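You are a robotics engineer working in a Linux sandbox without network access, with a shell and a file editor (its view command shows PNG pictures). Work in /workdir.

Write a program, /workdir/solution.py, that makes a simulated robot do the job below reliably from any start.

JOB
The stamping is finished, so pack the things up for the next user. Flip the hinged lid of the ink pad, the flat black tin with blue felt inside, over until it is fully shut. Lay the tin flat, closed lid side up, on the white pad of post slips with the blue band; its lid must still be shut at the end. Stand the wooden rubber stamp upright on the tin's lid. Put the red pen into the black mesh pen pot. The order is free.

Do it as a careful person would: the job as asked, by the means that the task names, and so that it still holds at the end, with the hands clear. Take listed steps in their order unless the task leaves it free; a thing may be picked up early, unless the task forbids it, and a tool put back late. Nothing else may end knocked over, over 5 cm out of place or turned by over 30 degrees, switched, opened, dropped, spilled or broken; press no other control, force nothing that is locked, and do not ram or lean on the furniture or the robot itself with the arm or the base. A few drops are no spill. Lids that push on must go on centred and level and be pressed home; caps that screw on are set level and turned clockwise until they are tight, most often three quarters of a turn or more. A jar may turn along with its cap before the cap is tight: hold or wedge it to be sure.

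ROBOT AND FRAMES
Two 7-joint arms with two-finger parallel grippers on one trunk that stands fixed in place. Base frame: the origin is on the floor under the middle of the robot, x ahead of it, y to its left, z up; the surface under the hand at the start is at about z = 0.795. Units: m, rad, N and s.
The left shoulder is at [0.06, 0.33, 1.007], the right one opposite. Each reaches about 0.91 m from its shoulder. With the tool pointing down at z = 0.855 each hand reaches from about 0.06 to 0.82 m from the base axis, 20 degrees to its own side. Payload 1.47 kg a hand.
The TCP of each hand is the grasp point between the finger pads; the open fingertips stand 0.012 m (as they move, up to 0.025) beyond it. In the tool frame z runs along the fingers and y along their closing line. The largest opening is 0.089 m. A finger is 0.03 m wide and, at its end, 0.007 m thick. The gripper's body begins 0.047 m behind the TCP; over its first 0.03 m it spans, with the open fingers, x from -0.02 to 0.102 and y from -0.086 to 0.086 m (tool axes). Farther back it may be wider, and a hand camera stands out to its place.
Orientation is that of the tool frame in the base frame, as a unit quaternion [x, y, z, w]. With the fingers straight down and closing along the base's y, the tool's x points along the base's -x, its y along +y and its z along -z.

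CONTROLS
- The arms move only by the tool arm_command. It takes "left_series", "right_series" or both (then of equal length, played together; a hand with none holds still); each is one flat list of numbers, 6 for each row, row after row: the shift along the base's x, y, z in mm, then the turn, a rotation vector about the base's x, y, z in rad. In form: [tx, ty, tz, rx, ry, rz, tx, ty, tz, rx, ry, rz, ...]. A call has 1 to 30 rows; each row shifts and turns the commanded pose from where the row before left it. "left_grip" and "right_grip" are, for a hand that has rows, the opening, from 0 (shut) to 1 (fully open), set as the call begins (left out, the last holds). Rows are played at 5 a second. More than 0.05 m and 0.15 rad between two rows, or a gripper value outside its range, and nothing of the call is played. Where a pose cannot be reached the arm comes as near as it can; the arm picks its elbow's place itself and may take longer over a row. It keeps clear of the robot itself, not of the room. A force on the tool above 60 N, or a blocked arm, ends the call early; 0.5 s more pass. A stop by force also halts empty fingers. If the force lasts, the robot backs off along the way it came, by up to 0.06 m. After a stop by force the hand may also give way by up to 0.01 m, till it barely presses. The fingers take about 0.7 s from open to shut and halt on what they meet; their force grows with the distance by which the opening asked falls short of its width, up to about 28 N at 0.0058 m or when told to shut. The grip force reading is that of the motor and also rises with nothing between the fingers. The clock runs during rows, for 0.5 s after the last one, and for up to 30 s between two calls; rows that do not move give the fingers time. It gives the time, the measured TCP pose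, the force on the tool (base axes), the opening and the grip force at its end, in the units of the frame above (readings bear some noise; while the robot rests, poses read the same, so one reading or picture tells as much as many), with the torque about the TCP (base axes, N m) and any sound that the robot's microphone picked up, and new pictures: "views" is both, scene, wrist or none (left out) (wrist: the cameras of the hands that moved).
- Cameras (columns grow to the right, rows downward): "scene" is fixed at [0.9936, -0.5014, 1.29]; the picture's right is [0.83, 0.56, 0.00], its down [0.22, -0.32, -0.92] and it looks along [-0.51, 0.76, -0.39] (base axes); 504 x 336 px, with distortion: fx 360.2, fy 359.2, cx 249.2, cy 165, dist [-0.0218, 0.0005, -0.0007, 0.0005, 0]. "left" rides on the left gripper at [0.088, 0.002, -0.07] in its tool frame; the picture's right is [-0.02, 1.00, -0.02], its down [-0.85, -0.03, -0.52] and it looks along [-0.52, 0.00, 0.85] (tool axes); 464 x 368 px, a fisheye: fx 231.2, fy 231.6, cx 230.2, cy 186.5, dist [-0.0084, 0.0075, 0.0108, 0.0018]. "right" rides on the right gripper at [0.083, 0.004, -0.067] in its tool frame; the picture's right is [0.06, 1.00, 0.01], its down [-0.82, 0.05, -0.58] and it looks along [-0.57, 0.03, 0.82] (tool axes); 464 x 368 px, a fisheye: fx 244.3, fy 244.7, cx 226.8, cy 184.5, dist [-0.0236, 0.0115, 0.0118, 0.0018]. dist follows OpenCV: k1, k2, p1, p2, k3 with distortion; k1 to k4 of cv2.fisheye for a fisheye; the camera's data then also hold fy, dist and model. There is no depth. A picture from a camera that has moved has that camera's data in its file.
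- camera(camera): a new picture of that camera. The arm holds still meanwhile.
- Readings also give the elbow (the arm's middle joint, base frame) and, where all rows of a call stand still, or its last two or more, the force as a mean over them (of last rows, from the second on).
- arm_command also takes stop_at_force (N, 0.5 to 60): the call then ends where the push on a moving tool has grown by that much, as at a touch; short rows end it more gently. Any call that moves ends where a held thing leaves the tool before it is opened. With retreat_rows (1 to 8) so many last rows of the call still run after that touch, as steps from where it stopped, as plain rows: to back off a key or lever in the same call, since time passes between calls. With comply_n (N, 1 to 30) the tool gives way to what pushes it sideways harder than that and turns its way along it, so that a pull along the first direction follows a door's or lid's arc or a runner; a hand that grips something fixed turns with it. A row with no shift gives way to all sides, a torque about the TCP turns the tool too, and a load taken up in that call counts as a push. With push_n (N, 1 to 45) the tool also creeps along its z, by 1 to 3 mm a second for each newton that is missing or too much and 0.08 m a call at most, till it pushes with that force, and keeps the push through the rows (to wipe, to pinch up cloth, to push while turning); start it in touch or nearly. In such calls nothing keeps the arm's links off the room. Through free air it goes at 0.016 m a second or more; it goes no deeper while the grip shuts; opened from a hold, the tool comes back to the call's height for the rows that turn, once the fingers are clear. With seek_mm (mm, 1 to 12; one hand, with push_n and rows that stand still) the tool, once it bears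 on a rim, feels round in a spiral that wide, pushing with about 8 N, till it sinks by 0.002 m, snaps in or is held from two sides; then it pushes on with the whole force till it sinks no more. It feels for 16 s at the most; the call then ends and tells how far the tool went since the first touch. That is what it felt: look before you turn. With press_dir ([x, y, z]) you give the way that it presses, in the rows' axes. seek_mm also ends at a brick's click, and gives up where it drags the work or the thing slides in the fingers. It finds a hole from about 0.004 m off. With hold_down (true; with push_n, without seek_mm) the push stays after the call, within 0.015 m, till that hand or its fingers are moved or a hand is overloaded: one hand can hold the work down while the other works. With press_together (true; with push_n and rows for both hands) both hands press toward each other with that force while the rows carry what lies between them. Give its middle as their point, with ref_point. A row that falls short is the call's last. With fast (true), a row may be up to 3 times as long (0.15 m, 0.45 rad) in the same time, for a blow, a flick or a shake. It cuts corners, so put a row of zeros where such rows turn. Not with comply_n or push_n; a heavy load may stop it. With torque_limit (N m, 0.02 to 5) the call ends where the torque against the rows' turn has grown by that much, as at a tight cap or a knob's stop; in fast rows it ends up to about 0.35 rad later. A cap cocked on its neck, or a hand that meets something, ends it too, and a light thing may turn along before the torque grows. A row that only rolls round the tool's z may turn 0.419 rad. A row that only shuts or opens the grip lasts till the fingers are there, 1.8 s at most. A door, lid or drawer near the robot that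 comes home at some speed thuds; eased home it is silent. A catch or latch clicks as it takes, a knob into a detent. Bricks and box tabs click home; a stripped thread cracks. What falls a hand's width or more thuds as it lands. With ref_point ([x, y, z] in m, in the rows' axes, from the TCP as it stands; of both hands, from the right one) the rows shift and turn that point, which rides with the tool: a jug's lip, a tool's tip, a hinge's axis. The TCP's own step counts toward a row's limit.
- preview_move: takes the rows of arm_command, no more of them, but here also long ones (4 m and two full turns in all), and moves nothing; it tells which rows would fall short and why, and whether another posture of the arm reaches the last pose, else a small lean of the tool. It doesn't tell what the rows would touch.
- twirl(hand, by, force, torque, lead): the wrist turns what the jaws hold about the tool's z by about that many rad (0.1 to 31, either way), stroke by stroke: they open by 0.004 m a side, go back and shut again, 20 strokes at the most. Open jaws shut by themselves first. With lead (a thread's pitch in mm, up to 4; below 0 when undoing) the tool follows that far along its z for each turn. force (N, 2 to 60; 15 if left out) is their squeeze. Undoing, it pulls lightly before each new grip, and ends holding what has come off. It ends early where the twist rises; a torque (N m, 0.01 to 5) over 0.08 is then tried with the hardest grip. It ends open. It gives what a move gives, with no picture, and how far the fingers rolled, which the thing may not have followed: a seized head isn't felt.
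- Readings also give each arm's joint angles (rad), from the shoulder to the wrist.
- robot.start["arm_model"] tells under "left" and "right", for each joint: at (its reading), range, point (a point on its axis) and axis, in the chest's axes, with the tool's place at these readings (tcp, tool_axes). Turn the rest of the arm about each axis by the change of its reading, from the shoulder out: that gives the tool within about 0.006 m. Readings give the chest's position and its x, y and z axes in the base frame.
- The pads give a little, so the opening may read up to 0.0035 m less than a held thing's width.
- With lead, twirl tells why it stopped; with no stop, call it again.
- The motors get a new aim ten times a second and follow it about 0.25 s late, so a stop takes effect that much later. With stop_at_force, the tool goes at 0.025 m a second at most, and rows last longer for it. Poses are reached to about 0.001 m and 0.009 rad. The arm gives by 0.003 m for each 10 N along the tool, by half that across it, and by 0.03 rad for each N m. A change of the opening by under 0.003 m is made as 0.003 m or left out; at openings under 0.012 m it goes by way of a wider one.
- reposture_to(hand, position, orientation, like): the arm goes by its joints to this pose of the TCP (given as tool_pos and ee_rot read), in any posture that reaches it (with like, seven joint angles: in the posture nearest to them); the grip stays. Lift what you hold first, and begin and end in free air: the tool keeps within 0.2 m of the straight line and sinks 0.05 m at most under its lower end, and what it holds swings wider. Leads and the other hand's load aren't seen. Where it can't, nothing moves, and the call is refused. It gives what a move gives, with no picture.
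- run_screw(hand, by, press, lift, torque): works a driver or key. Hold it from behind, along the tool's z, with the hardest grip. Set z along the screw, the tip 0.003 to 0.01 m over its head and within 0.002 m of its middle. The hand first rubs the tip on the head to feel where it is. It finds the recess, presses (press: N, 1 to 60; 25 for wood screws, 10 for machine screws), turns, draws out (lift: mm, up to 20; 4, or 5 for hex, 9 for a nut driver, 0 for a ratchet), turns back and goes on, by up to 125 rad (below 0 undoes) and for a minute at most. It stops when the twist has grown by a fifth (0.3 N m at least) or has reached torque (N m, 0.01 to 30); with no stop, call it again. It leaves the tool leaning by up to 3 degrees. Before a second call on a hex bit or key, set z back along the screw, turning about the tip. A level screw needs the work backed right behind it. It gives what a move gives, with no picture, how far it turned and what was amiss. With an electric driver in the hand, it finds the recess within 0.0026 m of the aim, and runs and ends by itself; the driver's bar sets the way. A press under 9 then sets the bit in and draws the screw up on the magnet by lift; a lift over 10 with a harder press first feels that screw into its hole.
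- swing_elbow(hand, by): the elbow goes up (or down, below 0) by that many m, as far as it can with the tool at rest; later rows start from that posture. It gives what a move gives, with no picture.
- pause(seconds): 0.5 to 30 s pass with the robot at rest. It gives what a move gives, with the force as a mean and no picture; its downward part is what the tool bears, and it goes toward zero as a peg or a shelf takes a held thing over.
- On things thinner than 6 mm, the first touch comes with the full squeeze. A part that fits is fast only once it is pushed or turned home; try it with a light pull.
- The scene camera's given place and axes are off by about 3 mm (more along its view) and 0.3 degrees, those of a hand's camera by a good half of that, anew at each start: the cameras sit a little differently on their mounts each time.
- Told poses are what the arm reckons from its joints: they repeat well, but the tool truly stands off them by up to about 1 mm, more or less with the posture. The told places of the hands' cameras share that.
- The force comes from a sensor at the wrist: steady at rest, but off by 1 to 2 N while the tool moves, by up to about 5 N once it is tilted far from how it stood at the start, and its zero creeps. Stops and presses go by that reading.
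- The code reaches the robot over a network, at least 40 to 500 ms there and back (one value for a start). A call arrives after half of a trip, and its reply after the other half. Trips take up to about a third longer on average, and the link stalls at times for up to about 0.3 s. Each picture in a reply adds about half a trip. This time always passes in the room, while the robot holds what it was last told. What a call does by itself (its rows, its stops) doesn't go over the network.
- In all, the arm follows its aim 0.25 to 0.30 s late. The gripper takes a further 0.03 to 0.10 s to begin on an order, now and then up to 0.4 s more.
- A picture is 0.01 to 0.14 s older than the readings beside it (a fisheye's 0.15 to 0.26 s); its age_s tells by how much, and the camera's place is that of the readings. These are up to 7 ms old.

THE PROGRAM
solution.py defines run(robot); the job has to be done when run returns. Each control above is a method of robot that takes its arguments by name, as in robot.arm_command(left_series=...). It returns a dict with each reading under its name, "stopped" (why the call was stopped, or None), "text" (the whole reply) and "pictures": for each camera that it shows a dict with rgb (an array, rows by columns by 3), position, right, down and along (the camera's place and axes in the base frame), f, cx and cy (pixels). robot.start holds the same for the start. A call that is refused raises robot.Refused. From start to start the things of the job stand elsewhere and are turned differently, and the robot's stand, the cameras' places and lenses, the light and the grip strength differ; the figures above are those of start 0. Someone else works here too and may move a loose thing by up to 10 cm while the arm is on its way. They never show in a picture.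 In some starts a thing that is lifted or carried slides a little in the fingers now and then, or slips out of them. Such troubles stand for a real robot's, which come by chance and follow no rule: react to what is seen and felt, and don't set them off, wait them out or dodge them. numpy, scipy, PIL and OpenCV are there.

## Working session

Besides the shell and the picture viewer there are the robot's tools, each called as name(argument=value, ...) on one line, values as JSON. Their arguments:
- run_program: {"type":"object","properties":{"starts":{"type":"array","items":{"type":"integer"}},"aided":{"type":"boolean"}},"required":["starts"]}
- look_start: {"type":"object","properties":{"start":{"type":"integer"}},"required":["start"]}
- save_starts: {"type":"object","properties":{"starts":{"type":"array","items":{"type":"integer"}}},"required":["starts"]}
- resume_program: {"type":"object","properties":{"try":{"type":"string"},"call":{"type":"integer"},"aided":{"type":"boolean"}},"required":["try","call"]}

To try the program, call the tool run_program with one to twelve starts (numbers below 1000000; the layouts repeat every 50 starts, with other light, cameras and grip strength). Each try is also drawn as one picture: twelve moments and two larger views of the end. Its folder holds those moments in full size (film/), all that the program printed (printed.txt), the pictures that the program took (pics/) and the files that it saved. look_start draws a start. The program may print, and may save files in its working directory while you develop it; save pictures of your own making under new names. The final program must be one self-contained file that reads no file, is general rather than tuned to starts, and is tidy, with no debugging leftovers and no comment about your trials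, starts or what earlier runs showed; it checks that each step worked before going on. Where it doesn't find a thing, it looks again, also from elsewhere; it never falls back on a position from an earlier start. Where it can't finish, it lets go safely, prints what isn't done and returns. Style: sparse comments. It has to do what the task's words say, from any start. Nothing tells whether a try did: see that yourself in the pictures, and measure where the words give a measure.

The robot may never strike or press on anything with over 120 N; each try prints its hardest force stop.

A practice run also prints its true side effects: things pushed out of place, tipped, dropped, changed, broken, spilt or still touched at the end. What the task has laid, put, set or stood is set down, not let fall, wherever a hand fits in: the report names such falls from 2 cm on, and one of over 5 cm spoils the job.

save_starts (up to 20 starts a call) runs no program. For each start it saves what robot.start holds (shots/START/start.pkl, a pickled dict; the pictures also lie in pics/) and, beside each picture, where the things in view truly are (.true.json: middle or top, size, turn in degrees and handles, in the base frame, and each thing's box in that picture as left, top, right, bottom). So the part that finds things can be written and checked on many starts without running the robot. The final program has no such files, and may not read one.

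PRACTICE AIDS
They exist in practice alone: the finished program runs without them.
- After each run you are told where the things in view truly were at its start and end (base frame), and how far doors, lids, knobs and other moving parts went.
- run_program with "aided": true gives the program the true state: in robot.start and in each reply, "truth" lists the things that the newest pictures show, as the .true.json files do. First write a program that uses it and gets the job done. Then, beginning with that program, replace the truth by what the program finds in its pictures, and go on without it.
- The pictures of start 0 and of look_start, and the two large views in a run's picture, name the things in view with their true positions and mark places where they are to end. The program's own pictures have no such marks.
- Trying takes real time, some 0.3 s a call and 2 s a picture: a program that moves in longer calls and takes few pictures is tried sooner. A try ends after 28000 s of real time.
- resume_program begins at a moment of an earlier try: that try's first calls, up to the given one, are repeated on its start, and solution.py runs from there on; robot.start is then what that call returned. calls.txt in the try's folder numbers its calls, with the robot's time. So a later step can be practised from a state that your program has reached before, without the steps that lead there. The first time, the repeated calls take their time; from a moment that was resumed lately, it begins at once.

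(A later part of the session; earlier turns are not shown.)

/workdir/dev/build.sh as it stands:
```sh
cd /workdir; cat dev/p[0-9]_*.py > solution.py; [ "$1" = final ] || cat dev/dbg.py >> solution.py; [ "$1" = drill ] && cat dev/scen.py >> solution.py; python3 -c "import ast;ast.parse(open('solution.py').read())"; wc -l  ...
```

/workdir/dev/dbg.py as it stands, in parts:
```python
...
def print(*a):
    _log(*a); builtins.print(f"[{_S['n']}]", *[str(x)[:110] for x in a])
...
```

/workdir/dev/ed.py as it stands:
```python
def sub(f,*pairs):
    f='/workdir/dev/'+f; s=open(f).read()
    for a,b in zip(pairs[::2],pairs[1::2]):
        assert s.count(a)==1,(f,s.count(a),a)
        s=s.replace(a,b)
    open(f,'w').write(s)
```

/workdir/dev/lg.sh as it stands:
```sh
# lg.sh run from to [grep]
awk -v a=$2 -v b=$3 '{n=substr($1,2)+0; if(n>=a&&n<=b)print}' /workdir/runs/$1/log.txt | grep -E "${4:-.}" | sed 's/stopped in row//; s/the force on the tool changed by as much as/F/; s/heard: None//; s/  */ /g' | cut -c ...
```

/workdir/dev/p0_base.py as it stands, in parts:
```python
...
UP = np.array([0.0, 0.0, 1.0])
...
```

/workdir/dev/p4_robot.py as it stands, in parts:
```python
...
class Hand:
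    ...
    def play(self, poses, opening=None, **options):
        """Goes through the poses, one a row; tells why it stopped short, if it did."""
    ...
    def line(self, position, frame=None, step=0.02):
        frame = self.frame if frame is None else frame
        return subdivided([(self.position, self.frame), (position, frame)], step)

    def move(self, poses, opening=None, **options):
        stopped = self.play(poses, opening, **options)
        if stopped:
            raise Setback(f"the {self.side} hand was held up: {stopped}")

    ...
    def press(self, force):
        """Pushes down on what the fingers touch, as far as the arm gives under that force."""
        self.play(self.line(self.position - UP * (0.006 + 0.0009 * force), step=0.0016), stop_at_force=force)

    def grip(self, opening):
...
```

View /workdir/runs/017_start158/film.png

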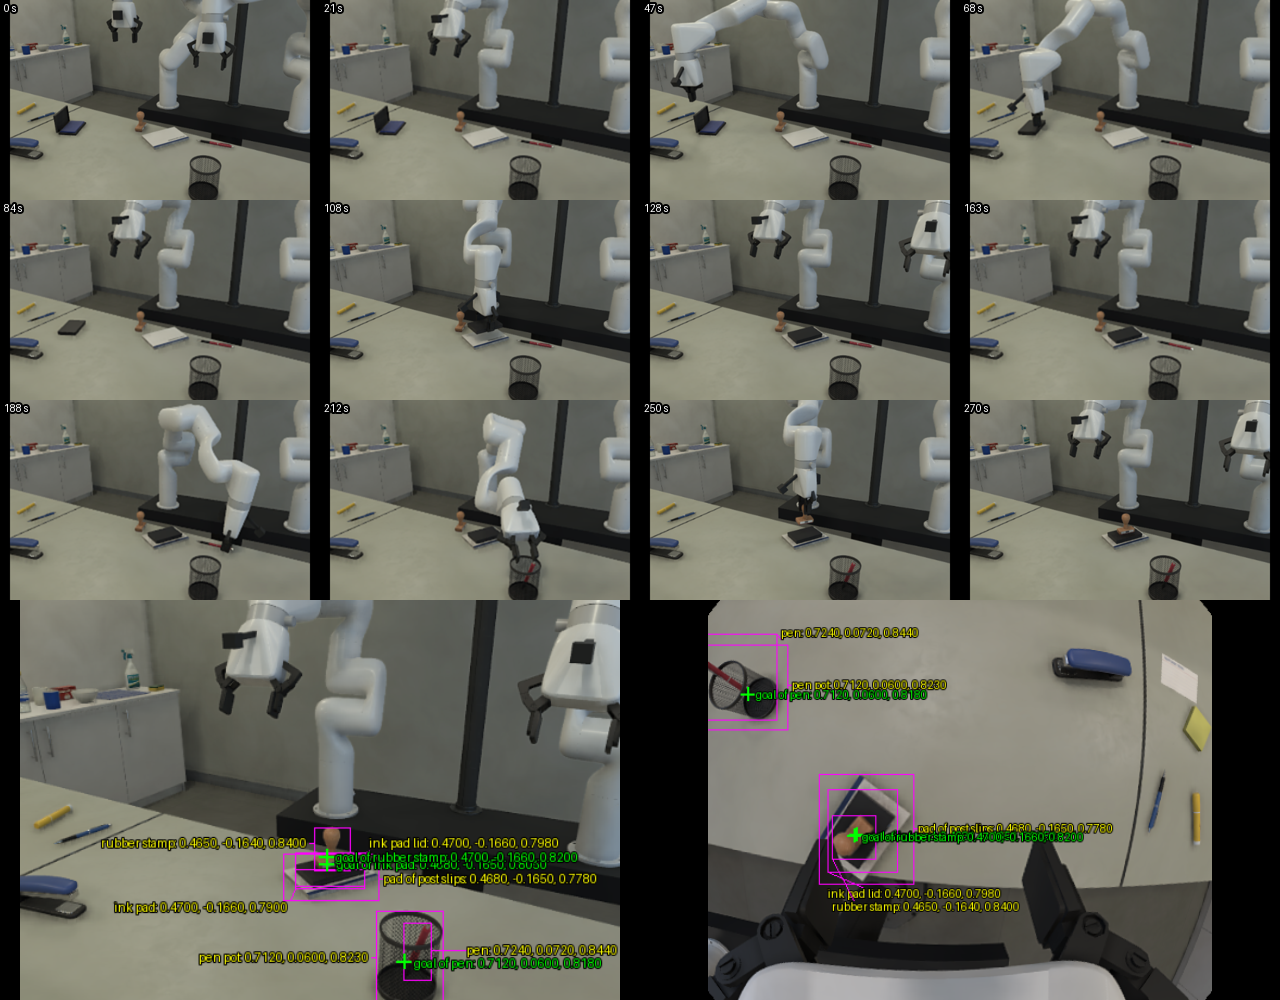

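```bash
cd /workdir && sh dev/lg.sh 017_start157 55 72 'stop|Setback|touch|STEP|plan|grip|find pen'; cp solution.py /tmp/keep.py; cat > solution.py <<'E'
def run(robot):
    def show(r): print(r["clock"], r["right_tool_pos"], r["right_ft_force"], r["right_gripper_width"], r["stopped"], r.get("heard"), "|", r["text"][:200].replace("\n"," "))
    show(robot.start)
    for i in range(4):
        show(robot.arm_command(right_series=[0,0,8,0,0,0]))
E
```

```text
[56 136.8] find pen sc 0.81 at [ 0.59 -0.104 0.703] yaw -17 tilt 0 size [125.8 9.3 9.3] ERR [ 2. -0. -1.] yaw -1 tilt 0 0.0s
[59 141.7] stop: 7 (right hand): F [[0.5452, -0.0918, 0.7263]]
[60 143.0] stop: 3 (right hand): F [[0.5452, -0.0909, 0.7262]]
[60 143.0] touch right 0.1 q [0.449, 0.564, 0.019, 2.098, -0.709, 0.333, -1.731]
[62 145.3] grip right (0.0,) 0.0112
[63 146.2] grip right (None,) 0.0112
[64 147.4] stop: 3 (right hand): the force on the tool passed its limit at 64 [[0.546, -0.0898, 0.7355]]
[64 147.4] Setback: the pen slipped out of the fingers.
[65 148.8] grip right (0.023200000000000002,) 0.0227
[69 161.5] find pen sc 0.95 at [ 0.588 -0.1 0.703] yaw -17 tilt 0 size [125.8 9.3 9.3] ERR [-1. 2. -2.] yaw 0 tilt 54 0.1s
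[69 161.5] STEP pen missing []
[69 161.5] plan pen right final=True cost 2.09 (grasp 0.71) pitch -0.30->1.07 roll 2.39->0.11 to [ 0.715 -0.231 0.764] 1.5s
[72 174.8] find pen sc 0.87 at [ 0.59 -0.103 0.703] yaw -17 tilt 0 size [125.8 9.3 9.3] ERR [ 1. -1. -2.] yaw 0 tilt 54 0.0s
```

resume_program(try="017_start157", call=63)

```text
start 157: the program ran to its end; ended at 150 s after 4 calls; force stops 0; side effects: pen red is still touched; picture: runs/018_start157/film.png
truly, at the start (base frame, m): ink pad lid middle [0.257, -0.502, 0.741], turned to 89.6 degrees (shut 0.0, open 179.0); ink pad middle [0.23, -0.532, 0.706], turned -43.0 degrees; pad of post slips middle [0.622, -0.603, 0.703], turned 57.0 degrees; rubber stamp middle [0.485, -0.286, 0.735], turned 8.0 degrees; pen middle [0.588, -0.104, 0.704], turned -16.0 degrees; pen pot middle [0.714, -0.234, 0.745], turned 154.0 degrees; pen middle [0.041, -0.91, 0.704], turned -51.0 degrees
truly, at the end (base frame, m): ink pad lid middle [0.625, -0.605, 0.72], turned to -0.0 degrees (shut 0.0, open 179.0); ink pad middle [0.625, -0.605, 0.714], turned 57.0 degrees; pad of post slips middle [0.622, -0.603, 0.703], turned 57.0 degrees; rubber stamp middle [0.485, -0.286, 0.735], turned 8.0 degrees; pen middle [0.588, -0.104, 0.731], turned -16.0 degrees; pen pot middle [0.714, -0.234, 0.745], turned 154.0 degrees
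truly, parts that move: ink pad lid turns from 0 (shut) to 179 (open) degrees: 89.6 at the start, -0 to 89.6 on the way, -0 at the end; stapler arm turns from 0 (shut) to 9 (open) degrees: -0 at the start, -0 to -0 on the way, -0 at the end; cable flap turns from 0 (shut) to 105 (open) degrees: 97.3 at the start, 97.3 to 97.3 on the way, 97.3 at the end
146.2 [0.5455, -0.0908, 0.728] [0.4, 0.4, 1.6] 0.0112 None None | clock: 146.2 left_tool_pos: [0.2687, 0.5441, 1.0188] left_ee_rot: [0.922, 0.387, -0.001, 0.001] left_ft_force: [0.0, 0.1, 0.1] left_mean force: [0.01, -0.04, 0.18] left_torque: [0.01, -0.01, 0.0] left
147.2 [0.5448, -0.091, 0.7357] [-0.2, 0.1, 0.3] 0.0032 None None | clock: 147.2 left_tool_pos: [0.2686, 0.5441, 1.0188] left_ee_rot: [0.922, 0.387, -0.001, 0.001] left_ft_force: [-0.2, 0.1, 0.3] left_torque: [0.0, -0.02, 0.0] left_gripper_width: 0.089 left_finger_for
148.2 [0.5453, -0.0912, 0.7433] [-0.2, 0.1, -0.3] 0.0032 None None | clock: 148.2 left_tool_pos: [0.2687, 0.5441, 1.0188] left_ee_rot: [0.922, 0.387, -0.001, 0.001] left_ft_force: [0.1, 0.0, 0.3] left_torque: [0.02, 0.01, 0.0] left_gripper_width: 0.089 left_finger_forc
149.3 [0.5454, -0.0907, 0.7516] [-0.2, 0.0, -0.2] 0.0032 None None | clock: 149.3 left_tool_pos: [0.2687, 0.5441, 1.0188] left_ee_rot: [0.922, 0.387, -0.001, 0.001] left_ft_force: [-0.1, 0.0, 0.1] left_torque: [0.01, -0.02, 0.0] left_gripper_width: 0.089 left_finger_fo
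150.2 [0.5448, -0.0913, 0.7591] [-0.2, -0.1, -0.6] 0.0032 None None | clock: 150.2 left_tool_pos: [0.2687, 0.5441, 1.0188] left_ee_rot: [0.922, 0.387, -0.001, 0.001] left_ft_force: [0.0, 0.0, 0.1] left_torque: [0.02, -0.01, 0.0] left_gripper_width: 0.089 left_finger_for
```

```bash
cd /workdir && cat > solution.py <<'E'
def run(robot):
    def show(r): print(r["clock"], r["right_tool_pos"], r["right_ft_force"], r["stopped"], r.get("heard"), "|", [l for l in r["text"].split("\n") if not l.startswith(("left_","right_","clock","chest"))])
    show(robot.start)
    show(robot.arm_command(right_series=[0,0,-1.56,0,0,0]*20, stop_at_force=28))
    show(robot.arm_command(right_series=[0,0,0,0,0,0]*3))
    show(robot.arm_command(right_series=[0,0,20,0,0,0]*3))
    show(robot.arm_command(right_series=[20,0,20,0,0,0]*6))
    show(robot.arm_command(right_series=[-20,0,0,0,0,0]*2))
E
```

```text
(no output)
```

resume_program(try="017_start153", call=26)

```text
start 153: the program ran to its end; ended at 78 s after 5 calls; force stops 1, the hardest at 60 N; side effects: none; picture: runs/019_start153/film.png
truly, at the start (base frame, m): ink pad lid middle [0.835, -0.18, 0.769], turned to 93.5 degrees (shut 0.0, open 179.0); ink pad middle [0.791, -0.171, 0.733], turned -103.0 degrees; pad of post slips middle [0.771, 0.087, 0.73], turned 57.0 degrees; rubber stamp middle [0.462, -0.015, 0.764], turned 44.0 degrees; pen middle [0.56, 0.288, 0.731], turned -91.0 degrees; pen pot middle [0.821, 0.32, 0.774], turned -39.0 degrees
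truly, at the end (base frame, m): ink pad lid middle [0.806, -0.168, 0.739], turned to -0.0 degrees (shut 0.0, open 179.0); ink pad middle [0.806, -0.168, 0.733], turned -102.0 degrees; pad of post slips middle [0.771, 0.087, 0.73], turned 57.0 degrees; rubber stamp middle [0.462, -0.015, 0.764], turned 44.0 degrees; pen middle [0.56, 0.288, 0.731], turned -91.0 degrees; pen pot middle [0.821, 0.32, 0.774], turned -39.0 degrees; cable flap middle [1.04, -0.203, 0.763], turned to 103.9 degrees (shut 0.0, open 105.0); phone charger middle [1.013, -0.213, 0.661], turned -89.0 degrees; charger lead middle [1.009, -0.161, 0.655]; stapler arm middle [0.849, -0.452, 0.766], turned to -0.0 degrees (shut 0.0, open 9.0); stapler middle [0.85, -0.45, 0.742], turned -104.0 degrees; network connector middle [0.961, -0.361, 0.654], turned -45.0 degrees; network lead middle [0.982, -0.399, 0.651]
truly, parts that move: ink pad lid turns from 0 (shut) to 179 (open) degrees: 93.5 at the start, -0 to 93.5 on the way, -0 at the end; stapler arm turns from 0 (shut) to 9 (open) degrees: -0 at the start, -0 to -0 on the way, -0 at the end; cable flap turns from 0 (shut) to 105 (open) degrees: 103.9 at the start, 103.9 to 103.9 on the way, 103.9 at the end
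69.1 [0.7708, -0.1666, 0.7718] [0.4, -0.5, 2.3] stopped in row 12 (right hand): the force on the tool changed by as much as was asked; the commanded pose now lies on the row's line, as far along as the tool got None | ["right joints allow a turn about the tool's z of: [3.491, -3.491]", "stopped in row 12 (right hand): the force on the tool changed by as much as was asked; the commanded pose now lies on the row's line, as far along as the tool got"]
72.9 [0.7767, -0.1652, 0.7681] [0.4, -0.3, 1.5] stopped in row 17 (right hand): the force on the tool passed its limit at 60 N (the readings are from after the stop); the commanded pose is now the measured one click | ["right joints allow a turn about the tool's z of: [3.491, -3.491]", 'heard: click', 'stops so far: 1, the hardest at 60 N', 'stopped in row 17 (right hand): the force on the tool passed its limit at 60 N (the readings are from after the stop); the commanded pose is now the measured one']
74.1 [0.7769, -0.1651, 0.7682] [0.4, -0.5, 0.8] None None | ["right joints allow a turn about the tool's z of: [3.491, -3.491]", 'stops so far: 1, the hardest at 60 N']
75.5 [0.7773, -0.1651, 0.8274] [0.2, -0.5, 0.1] None None | ["right joints allow a turn about the tool's z of: [3.491, -3.491]", 'stops so far: 1, the hardest at 60 N']
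77.0 [0.8392, -0.1651, 0.8894] [0.5, -0.3, -0.5] None None | ['right hand out of reach, approached as far as the arm can: row 4 (row 4: the arm is stretched; short by 0.025 m and 0.0 rad)', "right joints allow a turn about the tool's z of: [3.142, -3.142]", 'stops so far: 1, the hardest at 60 N']
78.2 [0.7993, -0.1647, 0.8904] [0.6, -0.5, 0.3] None None | ["right joints allow a turn about the tool's z of: [3.316, -3.316]", 'stops so far: 1, the hardest at 60 N']
```

```bash
cd /workdir && for r in 014_start113 016_start127 016_start129 017_start153 015_start119; do echo $r; sh dev/lg.sh $r 10 32 'touch|click'; done; cat > solution.py <<'E'
def run(robot):
    out=[]
    for i in range(40):
        r=robot.arm_command(right_series=[0,0,-1,0,0,0]*2)
        out.append(f"{2*i+2}:{r['right_ft_force']} {[round(1000*(a-b),1) for a,b in zip(r['right_tool_pos'],robot.start['right_tool_pos'])]}")
        if r["stopped"] or r.get("heard"):
            print(out, str(r["stopped"])[:90], r.get("heard")); break
    robot.arm_command(right_series=[0,0,20,0,0,0]*4)
E
```

```text
014_start113
[21 64.2] touch right 3.8 q [0.058, 0.131, -0.033, 2.363, 0.005, 0.653, -0.002]
[25 76.7] stop: 19 (right hand): F heard: click [[0.5063, -0.321, 0.8136]]
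016_start127
[21 57.7] touch right 4.8 q [-0.068, 0.442, -0.12, 1.88, 0.066, 0.822, -0.044]
[24 65.9] stop: 16 (right hand): F heard: click [[0.6146, -0.4308, 0.8239]]
016_start129
[21 56.6] touch right 5.0 q [-0.115, 0.579, -0.028, 1.986, 0.03, 0.576, -0.023]
[25 66.7] stop: 14 (right hand): the force on the tool passed its limit at 7 heard: click [[0.595, -0.4071, 0.7278]]
017_start153
[24 64.1] touch right 4.4 q [0.208, 0.92, 0.021, 1.339, -0.017, 0.579, 0.003]
[27 73.7] stop: None heard: click [[0.7792, -0.1647, 0.7675]]
015_start119
[21 56.0] touch right 5.2 q [0.178, 0.3, 0.017, 2.063, -0.01, 0.785, 0.009]
[24 63.0] stop: 13 (right hand): F heard: click [[0.5579, -0.2314, 0.8309]]
```

resume_program(try="016_start129", call=21)

```text
start 129: the program ran to its end; ended at 71 s after 12 calls; force stops 0; side effects: none; picture: runs/020_start129/film.png
truly, at the start (base frame, m): ink pad lid middle [0.592, -0.349, 0.731], turned to 87.2 degrees (shut 0.0, open 179.0); ink pad middle [0.588, -0.388, 0.696], turned -5.0 degrees; pad of post slips middle [0.683, 0.072, 0.693], turned 28.0 degrees; rubber stamp middle [0.523, -0.045, 0.725], turned 28.0 degrees; pen middle [0.664, 0.241, 0.694], turned 101.0 degrees; pen pot middle [0.48, 0.137, 0.737], turned -160.0 degrees; pen middle [0.637, -0.618, 0.694], turned -5.0 degrees
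truly, at the end (base frame, m): ink pad lid middle [0.588, -0.383, 0.702], turned to -0.0 degrees (shut 0.0, open 179.0); ink pad middle [0.588, -0.383, 0.696], turned -5.0 degrees; pad of post slips middle [0.683, 0.072, 0.693], turned 28.0 degrees; rubber stamp middle [0.523, -0.045, 0.725], turned 28.0 degrees; pen middle [0.664, 0.241, 0.694], turned 101.0 degrees; pen pot middle [0.48, 0.137, 0.737], turned -160.0 degrees; pen middle [0.637, -0.618, 0.694], turned -5.0 degrees; stapler arm middle [0.822, -0.42, 0.728], turned to -0.0 degrees (shut 0.0, open 9.0); stapler middle [0.821, -0.419, 0.704], turned -56.0 degrees; highlighter middle [0.583, -0.717, 0.697], turned 41.0 degrees; sticky notes middle [0.814, -0.678, 0.694], turned -71.0 degrees; index card middle [0.91, -0.65, 0.69], its own corners [[0.876, -0.59, 0.689], [0.874, -0.708, 0.689], [0.944, -0.709, 0.689], [0.946, -0.591, 0.689]], 100% lying open
truly, parts that move: ink pad lid turns from 0 (shut) to 179 (open) degrees: 87.2 at the start, -0 to 87.2 on the way, -0 at the end; stapler arm turns from 0 (shut) to 9 (open) degrees: -0 at the start, -0 to -0 on the way, -0 at the end; cable flap turns from 0 (shut) to 105 (open) degrees: 81.2 at the start, 81.2 to 81.2 on the way, 81.2 at the end
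['2:[-0.6, 0.0, 3.6] [0.4, -0.1, -0.3]', '4:[-0.7, -0.1, 6.2] [0.7, 0.0, -0.5]', '6:[-1.8, 0.1, 8.8] [0.8, 0.0, -0.6]', '8:[-3.7, 0.2, 12.7] [1.0, -0.1, -0.9]', '10:[-4.8, 0.5, 16.4] [1.9, -0.2, -1.2]', '12:[-6.1, 0.0, 19.9] [2.5, -0.2, -1.3]', '14:[-6.5, 1.0, 23.1] [3.0, -0.3, -1.5]', '16:[-6.1, 0.3, 24.6] [3.4, -0.4, -1.5]', '18:[-6.7, 1.0, 28.1] [3.9, -0.5, -1.7]', '20:[-7.3, 0.4, 31.0] [4.5, -0.5, -1.8]', '22:[-7.0, 0.3, 31.0] [5.1, -0.7, -3.9]'] None click
```

```bash
cd /workdir/dev && python3 - <<'E'
from ed import sub
sub('p4_robot.py','''        """Pushes down on what the fingers touch, as far as the arm gives under that force."""
        self.play(self.line(self.position - UP * (0.006 + 0.0009 * force), step=0.0016), stop_at_force=force)
''','''        """Pushes down on what the fingers touch, as far as the arm gives under that force, and eases off."""
        start = self.position
        poses = self.line(start - UP * (0.006 + 0.0011 * force), step=0.0019)
        if "force" not in str(self.play(poses, stop_at_force=force)):
            self.position, self.frame = poses[-1]
            self.move(self.line(start, step=0.01))
''')
E
cd .. && sh dev/build.sh
```

```text
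1861 solution.py
```

run_program(starts=[153,161,162,163,164,165,166,167,168,169,170,171], aided=true)

```text
start 153: the program ran to its end; ended at 278 s after 127 calls; force stops 0; side effects: none; picture: runs/021_start153/film.png
truly, at the start (base frame, m): ink pad lid middle [0.835, -0.18, 0.769], turned to 93.5 degrees (shut 0.0, open 179.0); ink pad middle [0.791, -0.171, 0.733], turned -103.0 degrees; pad of post slips middle [0.771, 0.087, 0.73], turned 57.0 degrees; rubber stamp middle [0.462, -0.015, 0.764], turned 44.0 degrees; pen middle [0.56, 0.288, 0.731], turned -91.0 degrees; pen pot middle [0.821, 0.32, 0.774], turned -39.0 degrees
truly, at the end (base frame, m): ink pad lid middle [0.773, 0.086, 0.748], turned to -0.0 degrees (shut 0.0, open 179.0); ink pad middle [0.773, 0.086, 0.741], turned -123.0 degrees; pad of post slips middle [0.771, 0.087, 0.73], turned 57.0 degrees; rubber stamp middle [0.772, 0.088, 0.787], turned -34.0 degrees; pen middle [0.825, 0.317, 0.787], turned 174.0 degrees; pen pot middle [0.821, 0.32, 0.774], turned -39.0 degrees
truly, parts that move: ink pad lid turns from 0 (shut) to 179 (open) degrees: 93.5 at the start, -0 to 93.5 on the way, -0 at the end; stapler arm turns from 0 (shut) to 9 (open) degrees: -0 at the start, -0 to -0 on the way, -0 at the end; cable flap turns from 0 (shut) to 105 (open) degrees: 103.9 at the start, 103.9 to 103.9 on the way, 103.9 at the end
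[75] Setback: the pen slipped out of the fingers.

start 161: the program ran to its end; ended at 260 s after 103 calls; force stops 0; side effects: none; picture: runs/021_start161/film.png
truly, at the start (base frame, m): ink pad lid middle [0.521, -0.06, 0.761], turned to 94.2 degrees (shut 0.0, open 179.0); ink pad middle [0.564, -0.048, 0.726], turned 106.0 degrees; pad of post slips middle [0.865, 0.026, 0.723], turned 99.0 degrees; rubber stamp middle [0.641, 0.153, 0.757], turned -102.0 degrees; pen middle [0.574, 0.346, 0.724], turned -47.0 degrees; pen pot middle [0.704, 0.481, 0.769], turned -113.0 degrees
truly, at the end (base frame, m): ink pad lid middle [0.868, 0.023, 0.741], turned to -0.0 degrees (shut 0.0, open 179.0); ink pad middle [0.868, 0.023, 0.734], turned -172.0 degrees; pad of post slips middle [0.865, 0.026, 0.723], turned 99.0 degrees; rubber stamp middle [0.868, 0.026, 0.78], turned 159.0 degrees; pen middle [0.71, 0.481, 0.783], turned -160.0 degrees; pen pot middle [0.704, 0.481, 0.769], turned -113.0 degrees; stapler arm middle [0.747, -0.42, 0.759], turned to -0.0 degrees (shut 0.0, open 9.0); stapler middle [0.748, -0.42, 0.734], turned -152.0 degrees
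truly, parts that move: ink pad lid turns from 0 (shut) to 179 (open) degrees: 94.2 at the start, -0 to 94.2 on the way, -0 at the end; stapler arm turns from 0 (shut) to 9 (open) degrees: -0 at the start, -0 to -0 on the way, -0 at the end; cable flap turns from 0 (shut) to 105 (open) degrees: 102.2 at the start, 102.2 to 102.2 on the way, 102.2 at the end

start 162: the program ran to its end; ended at 221 s after 99 calls; force stops 0; side effects: none; picture: runs/021_start162/film.png
truly, at the start (base frame, m): ink pad lid middle [0.642, 0.058, 0.749], turned to 70.8 degrees (shut 0.0, open 179.0); ink pad middle [0.642, 0.029, 0.714], turned 1.0 degrees; pad of post slips middle [0.857, -0.058, 0.712], turned -43.0 degrees; rubber stamp middle [0.482, 0.01, 0.744], turned -90.0 degrees; pen middle [0.583, 0.412, 0.713], turned 9.0 degrees; pen pot middle [0.705, 0.181, 0.757], turned -85.0 degrees
truly, at the end (base frame, m): ink pad lid middle [0.86, -0.06, 0.729], turned to -0.0 degrees (shut 0.0, open 179.0); ink pad middle [0.86, -0.06, 0.722], turned 47.0 degrees; pad of post slips middle [0.857, -0.058, 0.712], turned -43.0 degrees; rubber stamp middle [0.863, -0.056, 0.767], turned -118.0 degrees; pen middle [0.71, 0.178, 0.77], turned -25.0 degrees; pen pot middle [0.705, 0.182, 0.757], turned -85.0 degrees; stapler arm middle [0.755, -0.366, 0.743], turned to -0.0 degrees (shut 0.0, open 9.0); stapler middle [0.755, -0.365, 0.721], turned -91.0 degrees
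truly, parts that move: ink pad lid turns from 0 (shut) to 179 (open) degrees: 70.8 at the start, -0 to 70.8 on the way, -0 at the end; stapler arm turns from 0 (shut) to 9 (open) degrees: -0 at the start, -0 to -0 on the way, -0 at the end; cable flap turns from 0 (shut) to 105 (open) degrees: 71.3 at the start, 71.3 to 71.3 on the way, 71.3 at the end

start 163: the program ran to its end; ended at 238 s after 100 calls; force stops 0; side effects: none; picture: runs/021_start163/film.png
truly, at the start (base frame, m): ink pad lid middle [0.447, -0.299, 0.82], turned to 80.0 degrees (shut 0.0, open 179.0); ink pad middle [0.482, -0.315, 0.78], turned 65.0 degrees; pad of post slips middle [0.838, -0.141, 0.778], turned -59.0 degrees; rubber stamp middle [0.607, -0.061, 0.813], turned 52.0 degrees; pen middle [0.608, 0.298, 0.778], turned -73.0 degrees; pen pot middle [0.758, 0.213, 0.824], turned -73.0 degrees
truly, at the end (base frame, m): ink pad lid middle [0.837, -0.139, 0.797], turned to -0.0 degrees (shut 0.0, open 179.0); ink pad middle [0.837, -0.139, 0.79], turned 31.0 degrees; pad of post slips middle [0.838, -0.141, 0.778], turned -59.0 degrees; rubber stamp middle [0.836, -0.137, 0.839], turned 31.0 degrees; pen middle [0.764, 0.222, 0.838], turned -176.0 degrees; pen pot middle [0.758, 0.213, 0.824], turned -73.0 degrees
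truly, parts that move: ink pad lid turns from 0 (shut) to 179 (open) degrees: 80 at the start, -0 to 80 on the way, -0 at the end; stapler arm turns from 0 (shut) to 9 (open) degrees: -0 at the start, -0 to -0 on the way, -0 at the end; cable flap turns from 0 (shut) to 105 (open) degrees: 79.1 at the start, 79.1 to 79.1 on the way, 79.1 at the end

start 164: the program ran to its end; ended at 228 s after 99 calls; force stops 0; side effects: none; picture: runs/021_start164/film.png
truly, at the start (base frame, m): ink pad lid middle [0.483, -0.372, 0.757], turned to 89.9 degrees (shut 0.0, open 179.0); ink pad middle [0.521, -0.388, 0.721], turned 67.0 degrees; pad of post slips middle [0.601, -0.162, 0.719], turned 144.0 degrees; rubber stamp middle [0.444, -0.141, 0.751], turned -103.0 degrees; pen middle [0.605, 0.258, 0.719], turned 8.0 degrees; pen pot middle [0.638, 0.054, 0.761], turned 164.0 degrees
truly, at the end (base frame, m): ink pad lid middle [0.602, -0.159, 0.736], turned to -0.0 degrees (shut 0.0, open 179.0); ink pad middle [0.602, -0.159, 0.73], turned -36.0 degrees; pad of post slips middle [0.601, -0.162, 0.719], turned 144.0 degrees; rubber stamp middle [0.602, -0.159, 0.774], turned 142.0 degrees; pen middle [0.64, 0.058, 0.772], turned -108.0 degrees; pen pot middle [0.638, 0.054, 0.761], turned 164.0 degrees; stapler arm middle [0.693, -0.554, 0.753], turned to -0.0 degrees (shut 0.0, open 9.0)
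truly, parts that move: ink pad lid turns from 0 (shut) to 179 (open) degrees: 89.9 at the start, -0 to 89.9 on the way, -0 at the end; stapler arm turns from 0 (shut) to 9 (open) degrees: -0 at the start, -0 to -0 on the way, -0 at the end; cable flap turns from 0 (shut) to 105 (open) degrees: 83.9 at the start, 83.9 to 83.9 on the way, 83.9 at the end

start 165: the program ran to its end; ended at 234 s after 99 calls; force stops 0; side effects: none; picture: runs/021_start165/film.png
truly, at the start (base frame, m): ink pad lid middle [0.56, -0.741, 0.772], turned to 93.9 degrees (shut 0.0, open 179.0); ink pad middle [0.604, -0.745, 0.736], turned 85.0 degrees; pad of post slips middle [0.539, -0.627, 0.734], turned -131.0 degrees; rubber stamp middle [0.414, -0.61, 0.767], turned -15.0 degrees; pen middle [0.418, -0.293, 0.734], turned 34.0 degrees; pen pot middle [0.872, -0.224, 0.774], turned 128.0 degrees
truly, at the end (base frame, m): ink pad lid middle [0.541, -0.627, 0.752], turned to -0.0 degrees (shut 0.0, open 179.0); ink pad middle [0.541, -0.627, 0.745], turned 49.0 degrees; pad of post slips middle [0.539, -0.627, 0.734], turned -131.0 degrees; rubber stamp middle [0.541, -0.633, 0.791], turned 50.0 degrees; pen middle [0.876, -0.224, 0.786], turned -175.0 degrees; pen pot middle [0.872, -0.224, 0.774], turned 128.0 degrees
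truly, parts that move: ink pad lid turns from 0 (shut) to 179 (open) degrees: 93.9 at the start, -0 to 93.9 on the way, -0 at the end; stapler arm turns from 0 (shut) to 9 (open) degrees: -0 at the start, -0 to -0 on the way, -0 at the end; cable flap turns from 0 (shut) to 105 (open) degrees: 93.3 at the start, 93.3 to 93.3 on the way, 93.3 at the end

start 166: the program ran to its end; ended at 373 s after 146 calls; force stops 1, the hardest at 72 N; side effects: none; picture: runs/021_start166/film.png
truly, at the start (base frame, m): ink pad lid middle [0.702, -0.233, 0.838], turned to 80.0 degrees (shut 0.0, open 179.0); ink pad middle [0.701, -0.272, 0.799], turned -1.0 degrees; pad of post slips middle [0.543, -0.019, 0.796], turned 162.0 degrees; rubber stamp middle [0.493, 0.373, 0.832], turned 165.0 degrees; pen middle [0.699, 0.307, 0.796], turned -170.0 degrees; pen pot middle [0.764, 0.213, 0.841], turned -8.0 degrees
truly, at the end (base frame, m): ink pad lid middle [0.546, -0.018, 0.815], turned to -0.0 degrees (shut 0.0, open 179.0); ink pad middle [0.546, -0.018, 0.808], turned -18.0 degrees; pad of post slips middle [0.543, -0.019, 0.796], turned 162.0 degrees; rubber stamp middle [0.548, -0.013, 0.858], turned 27.0 degrees; pen middle [0.77, 0.217, 0.855], turned 51.0 degrees; pen pot middle [0.764, 0.213, 0.841], turned -8.0 degrees; pen middle [0.656, -0.739, 0.796], turned -6.0 degrees
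truly, parts that move: ink pad lid turns from 0 (shut) to 179 (open) degrees: 80 at the start, -0 to 80 on the way, -0 at the end; stapler arm turns from 0 (shut) to 9 (open) degrees: -0 at the start, -0 to -0 on the way, -0 at the end; cable flap turns from 0 (shut) to 105 (open) degrees: 73.2 at the start, 73.2 to 73.2 on the way, 73.2 at the end
[95] Setback: the stamp slipped out of the fingers.
[113] Setback: the stamp slipped out of the fingers.

start 167: the program ran to its end; ended at 251 s after 106 calls; force stops 0; side effects: none; picture: runs/021_start167/film.png
truly, at the start (base frame, m): ink pad lid middle [0.415, -0.25, 0.745], turned to 88.6 degrees (shut 0.0, open 179.0); ink pad middle [0.432, -0.214, 0.71], turned 156.0 degrees; pad of post slips middle [0.806, 0.121, 0.708], turned 95.0 degrees; rubber stamp middle [0.714, -0.062, 0.74], turned 9.0 degrees; pen middle [0.641, 0.272, 0.708], turned -94.0 degrees; pen pot middle [0.798, 0.351, 0.75], turned -36.0 degrees
truly, at the end (base frame, m): ink pad lid middle [0.805, 0.122, 0.725], turned to -0.0 degrees (shut 0.0, open 179.0); ink pad middle [0.805, 0.122, 0.718], turned -175.0 degrees; pad of post slips middle [0.806, 0.121, 0.708], turned 95.0 degrees; rubber stamp middle [0.799, 0.125, 0.762], turned 6.0 degrees; pen middle [0.803, 0.346, 0.763], turned -169.0 degrees; pen pot middle [0.798, 0.35, 0.75], turned -36.0 degrees; stapler arm middle [0.758, -0.517, 0.739], turned to -0.0 degrees (shut 0.0, open 9.0)
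truly, parts that move: ink pad lid turns from 0 (shut) to 179 (open) degrees: 88.6 at the start, -0 to 88.6 on the way, -0 at the end; stapler arm turns from 0 (shut) to 9 (open) degrees: -0 at the start, -0 to -0 on the way, -0 at the end; cable flap turns from 0 (shut) to 105 (open) degrees: 73.9 at the start, 73.9 to 73.9 on the way, 73.9 at the end

start 168: the program ran to its end; ended at 222 s after 96 calls; force stops 0; side effects: none; picture: runs/021_start168/film.png
truly, at the start (base frame, m): ink pad lid middle [0.656, -0.292, 0.742], turned to 87.0 degrees (shut 0.0, open 179.0); ink pad middle [0.685, -0.317, 0.707], turned 49.0 degrees; pad of post slips middle [0.529, -0.195, 0.705], turned 28.0 degrees; rubber stamp middle [0.682, -0.022, 0.737], turned -124.0 degrees; pen middle [0.513, 0.194, 0.706], turned 136.0 degrees; pen pot middle [0.537, 0.05, 0.747], turned 23.0 degrees
truly, at the end (base frame, m): ink pad lid middle [0.532, -0.192, 0.722], turned to -0.0 degrees (shut 0.0, open 179.0); ink pad middle [0.532, -0.192, 0.716], turned 28.0 degrees; pad of post slips middle [0.529, -0.195, 0.705], turned 28.0 degrees; rubber stamp middle [0.532, -0.192, 0.76], turned -152.0 degrees; pen middle [0.541, 0.048, 0.76], turned 142.0 degrees; pen pot middle [0.537, 0.05, 0.747], turned 23.0 degrees
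truly, parts that move: ink pad lid turns from 0 (shut) to 179 (open) degrees: 87 at the start, -0 to 87 on the way, -0 at the end; cable flap turns from 0 (shut) to 105 (open) degrees: 87.6 at the start, 87.6 to 87.6 on the way, 87.6 at the end; stapler arm turns from 0 (shut) to 9 (open) degrees: -0 at the start, -0 to -0 on the way, -0 at the end

start 169: the program ran to its end; ended at 218 s after 98 calls; force stops 0; side effects: none; picture: runs/021_start169/film.png
truly, at the start (base frame, m): ink pad lid middle [0.622, -0.258, 0.836], turned to 92.2 degrees (shut 0.0, open 179.0); ink pad middle [0.579, -0.238, 0.798], turned -115.0 degrees; pad of post slips middle [0.604, 0.103, 0.795], turned -152.0 degrees; rubber stamp middle [0.434, -0.109, 0.831], turned 19.0 degrees; pen middle [0.412, 0.173, 0.795], turned -105.0 degrees; pen pot middle [0.773, -0.008, 0.838], turned -47.0 degrees
truly, at the end (base frame, m): ink pad lid middle [0.606, 0.107, 0.814], turned to -0.0 degrees (shut 0.0, open 179.0); ink pad middle [0.606, 0.107, 0.807], turned -152.0 degrees; pad of post slips middle [0.604, 0.103, 0.795], turned -152.0 degrees; rubber stamp middle [0.601, 0.106, 0.857], turned 28.0 degrees; pen middle [0.775, -0.001, 0.851], turned -136.0 degrees; pen pot middle [0.774, -0.008, 0.838], turned -47.0 degrees; stapler arm middle [0.696, -0.584, 0.833], turned to -0.0 degrees (shut 0.0, open 9.0)
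truly, parts that move: ink pad lid turns from 0 (shut) to 179 (open) degrees: 92.2 at the start, -0 to 92.2 on the way, -0 at the end; stapler arm turns from 0 (shut) to 9 (open) degrees: -0 at the start, -0 to -0 on the way, -0 at the end; cable flap turns from 0 (shut) to 105 (open) degrees: 88.9 at the start, 88.9 to 88.9 on the way, 88.9 at the end

start 170: the program ran to its end; ended at 534 s after 189 calls; force stops 0; side effects: none; picture: runs/021_start170/film.png
truly, at the start (base frame, m): ink pad lid middle [0.584, -0.271, 0.829], turned to 90.4 degrees (shut 0.0, open 179.0); ink pad middle [0.629, -0.263, 0.79], turned 100.0 degrees; pad of post slips middle [0.797, -0.029, 0.787], turned 87.0 degrees; rubber stamp middle [0.462, -0.047, 0.823], turned -71.0 degrees; pen middle [0.61, 0.5, 0.788], turned -51.0 degrees; pen pot middle [0.861, 0.414, 0.834], turned 137.0 degrees
truly, at the end (base frame, m): ink pad lid middle [0.8, -0.028, 0.807], turned to -0.0 degrees (shut 0.0, open 179.0); ink pad middle [0.8, -0.028, 0.799], turned 177.0 degrees; pad of post slips middle [0.797, -0.029, 0.787], turned 87.0 degrees; rubber stamp middle [0.798, -0.023, 0.849], turned -16.0 degrees; pen middle [0.865, 0.419, 0.847], turned -133.0 degrees; pen pot middle [0.862, 0.414, 0.834], turned 137.0 degrees
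truly, parts that move: ink pad lid turns from 0 (shut) to 179 (open) degrees: 90.4 at the start, -0 to 90.4 on the way, -0 at the end; stapler arm turns from 0 (shut) to 9 (open) degrees: -0 at the start, -0 to -0 on the way, -0 at the end; cable flap turns from 0 (shut) to 105 (open) degrees: 74.2 at the start, 74.2 to 74.2 on the way, 74.2 at the end
[41] Setback: the tin slipped out of the fingers.
[99] Setback: the pen slipped out of the fingers.
[118] Setback: the pen slipped out of the fingers.

start 171: the program ran to its end; ended at 244 s after 102 calls; force stops 0; side effects: none; picture: runs/021_start171/film.png
truly, at the start (base frame, m): ink pad lid middle [0.379, -0.353, 0.818], turned to 80.0 degrees (shut 0.0, open 179.0); ink pad middle [0.391, -0.316, 0.779], turned 162.0 degrees; pad of post slips middle [0.695, 0.033, 0.776], turned -8.0 degrees; rubber stamp middle [0.48, 0.183, 0.812], turned -27.0 degrees; pen middle [0.398, 0.422, 0.777], turned 96.0 degrees; pen pot middle [0.677, 0.403, 0.826], turned -41.0 degrees
truly, at the end (base frame, m): ink pad lid middle [0.696, 0.033, 0.795], turned to -0.0 degrees (shut 0.0, open 179.0); ink pad middle [0.696, 0.033, 0.788], turned 172.0 degrees; pad of post slips middle [0.695, 0.033, 0.776], turned -8.0 degrees; rubber stamp middle [0.689, 0.034, 0.837], turned -8.0 degrees; pen middle [0.683, 0.399, 0.841], turned -177.0 degrees; pen pot middle [0.677, 0.403, 0.826], turned -41.0 degrees; stapler arm middle [0.7, -0.344, 0.817], turned to -0.0 degrees (shut 0.0, open 9.0); stapler middle [0.699, -0.344, 0.789], turned -31.0 degrees
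truly, parts that move: ink pad lid turns from 0 (shut) to 179 (open) degrees: 80 at the start, -0 to 80 on the way, -0 at the end; stapler arm turns from 0 (shut) to 9 (open) degrees: -0 at the start, -0 to -0 on the way, -0 at the end; cable flap turns from 0 (shut) to 105 (open) degrees: 79.8 at the start, 79.8 to 79.8 on the way, 79.8 at the end
```

```bash
cd /workdir && sh dev/lg.sh 021_start166 0 199 'limit'; sh dev/lg.sh 021_start170 0 199 'Setback|plan|room'; sh dev/lg.sh 021_start166 90 199 'Setback|plan|room'; for d in runs/017* runs/021*; do echo -n "$(basename $d): "; grep 'find stamp' $d/log.txt | tail -1 | sed -E 's/.*ERR//' | tr '\n' ' '; grep 'find tin' $d/log.txt | tail -1 | sed -E 's/.*ERR//'; done
```

```text
[25 73.4] stop: 15 (right hand): the force on the tool passed its limit at 7 heard: click [[0.7079, -0.2903, 0.8317]]
[26 85.6] plan tin right final=True cost 2.86 (grasp 0.93) pitch 0.45->0.45 roll -1.52->-0.44 to [ 0.798 -0.028 0.797] 1.8s
[41 120.6] Setback: the tin slipped out of the fingers.
[46 134.3] plan tin right final=True cost 2.80 (grasp 0.89) pitch 0.45->0.45 roll -1.46->-0.44 to [ 0.798 -0.028 0.797] 1.6s
[83 236.4] plan pen left final=True cost 2.08 (grasp 0.42) pitch -0.15->1.22 roll 1.83->-0.11 to [0.864 0.413 0.852] 0.8s
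[99 274.4] Setback: the pen slipped out of the fingers.
[102 283.2] plan pen left final=True cost 1.85 (grasp 0.19) pitch -0.15->1.22 roll 1.32->-0.11 to [0.863 0.413 0.853] 0.8s
[118 322.6] Setback: the pen slipped out of the fingers.
[128 361.8] plan stamp left final=True cost 0.91 (grasp 0.63) pitch 0.55->0.55 roll -0.48->0.13 to [ 0.796 -0.026 0.847] 0.6s
[156 438.9] plan pen left final=True cost 2.26 (grasp 0.21) pitch 0.20->-1.17 roll 0.37->-2.45 to [0.863 0.417 0.853] 0.7s
[95 242.4] Setback: the stamp slipped out of the fingers.
[98 250.3] plan stamp left final=True cost 2.54 (grasp 1.74) pitch -0.33->1.22 roll 1.19->-0.15 to [ 0.547 -0.014 0.857] 2.5s
[113 289.9] Setback: the stamp slipped out of the fingers.
[119 304.2] plan stamp left final=True cost 2.49 (grasp 1.69) pitch -0.33->1.22 roll 0.63->-0.14 to [ 0.548 -0.016 0.857] 0.3s
017_start135:  [ 1. -1. -2.] yaw -1 tilt 0 0.9s  [ 1.  1. -1.] yaw -0 tilt 0 0.1s
017_start150:  [-1.  1.  1.] yaw -1 tilt 0 0.1s  [-0.  1.  1.] yaw -0 tilt 0 0.1s
017_start151:  [ 1.  1. -0.] yaw 1 tilt 0 0.1s  [0. 1. 0.] yaw -0 tilt 0 0.1s
017_start152:  [-1.  1.  1.] yaw -1 tilt 0 0.1s  [ 0.  0. -0.] yaw 0 tilt 0 0.1s
017_start153:  [1. 2. 0.] yaw -2 tilt 0 0.7s  [ 2.  2. -0.] yaw -1 tilt 0 0.1s
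017_start154:  [ 1. -0. -2.] yaw 0 tilt 0 0.1s  [-1.  1. -2.] yaw -1 tilt 0 0.1s
017_start155:  [2. 0. 2.] yaw 0 tilt 0 1.0s  [1. 2. 2.] yaw -0 tilt 0 0.1s
017_start156:  [ 0.  1. -0.] yaw 1 tilt 0 0.1s  [-1.  3.  0.] yaw -0 tilt 0 0.1s
017_start157:  [ 1.  3. -1.] yaw 1 tilt 0 0.8s  [ 1.  2. -0.] yaw 1 tilt 0 0.1s
017_start158:  [ 1. -2.  0.] yaw -0 tilt 0 0.9s  [-0. -0.  1.] yaw -0 tilt 0 0.1s
017_start159:  [-1. -0.  1.] yaw -0 tilt 0 0.1s  [-1.  2.  1.] yaw 0 tilt 0 0.1s
017_start160:  [ 2.  0. -1.] yaw -1 tilt 0 0.1s  [1. 1. 0.] yaw -1 tilt 0 0.1s
021_start153:  [2. 2. 0.] yaw -3 tilt 0 0.7s  [2. 2. 0.] yaw -0 tilt 0 0.1s
021_start161:  [-3.  0. -1.] yaw -0 tilt 0 0.1s  [-2.  2. -0.] yaw 1 tilt 0 0.1s
021_start162:  [ 4. -1.  0.] yaw -2 tilt 0 0.1s  [3. 3. 1.] yaw -0 tilt 0 0.1s
021_start163:  [-1. -1. -1.] yaw 1 tilt 0 0.1s  [-0.  2. -0.] yaw 0 tilt 0 0.1s
021_start164:  [-0. -0.  2.] yaw 0 tilt 0 0.1s  [-0. -1.  0.] yaw 0 tilt 0 0.1s
021_start165:  [ 2. -0.  0.] yaw -2 tilt 0 0.1s  [ 1. -4.  0.] yaw 0 tilt 0 0.1s
021_start166:  [ 3. -0. -1.] yaw -1 tilt 0 0.8s  [3. 2. 0.] yaw -0 tilt 0 0.1s
021_start167:  [ 0. -1. -0.] yaw 0 tilt 0 0.1s  [-2.  2.  1.] yaw 0 tilt 0 0.1s
021_start168:  [-0. -1. -0.] yaw 0 tilt 0 0.9s  [-0.  0. -0.] yaw -1 tilt 0 0.1s
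021_start169:  [2. 2. 2.] yaw -0 tilt 0 0.1s  [1. 2. 2.] yaw -0 tilt 0 0.1s
021_start170:  [-2.  1. -2.] yaw 0 tilt 0 0.1s  [-3.  2. -1.] yaw 0 tilt 0 0.1s
021_start171:  [0. 1. 1.] yaw -1 tilt 0 0.1s  [-3.  0.  1.] yaw -0 tilt 0 0.1s
```

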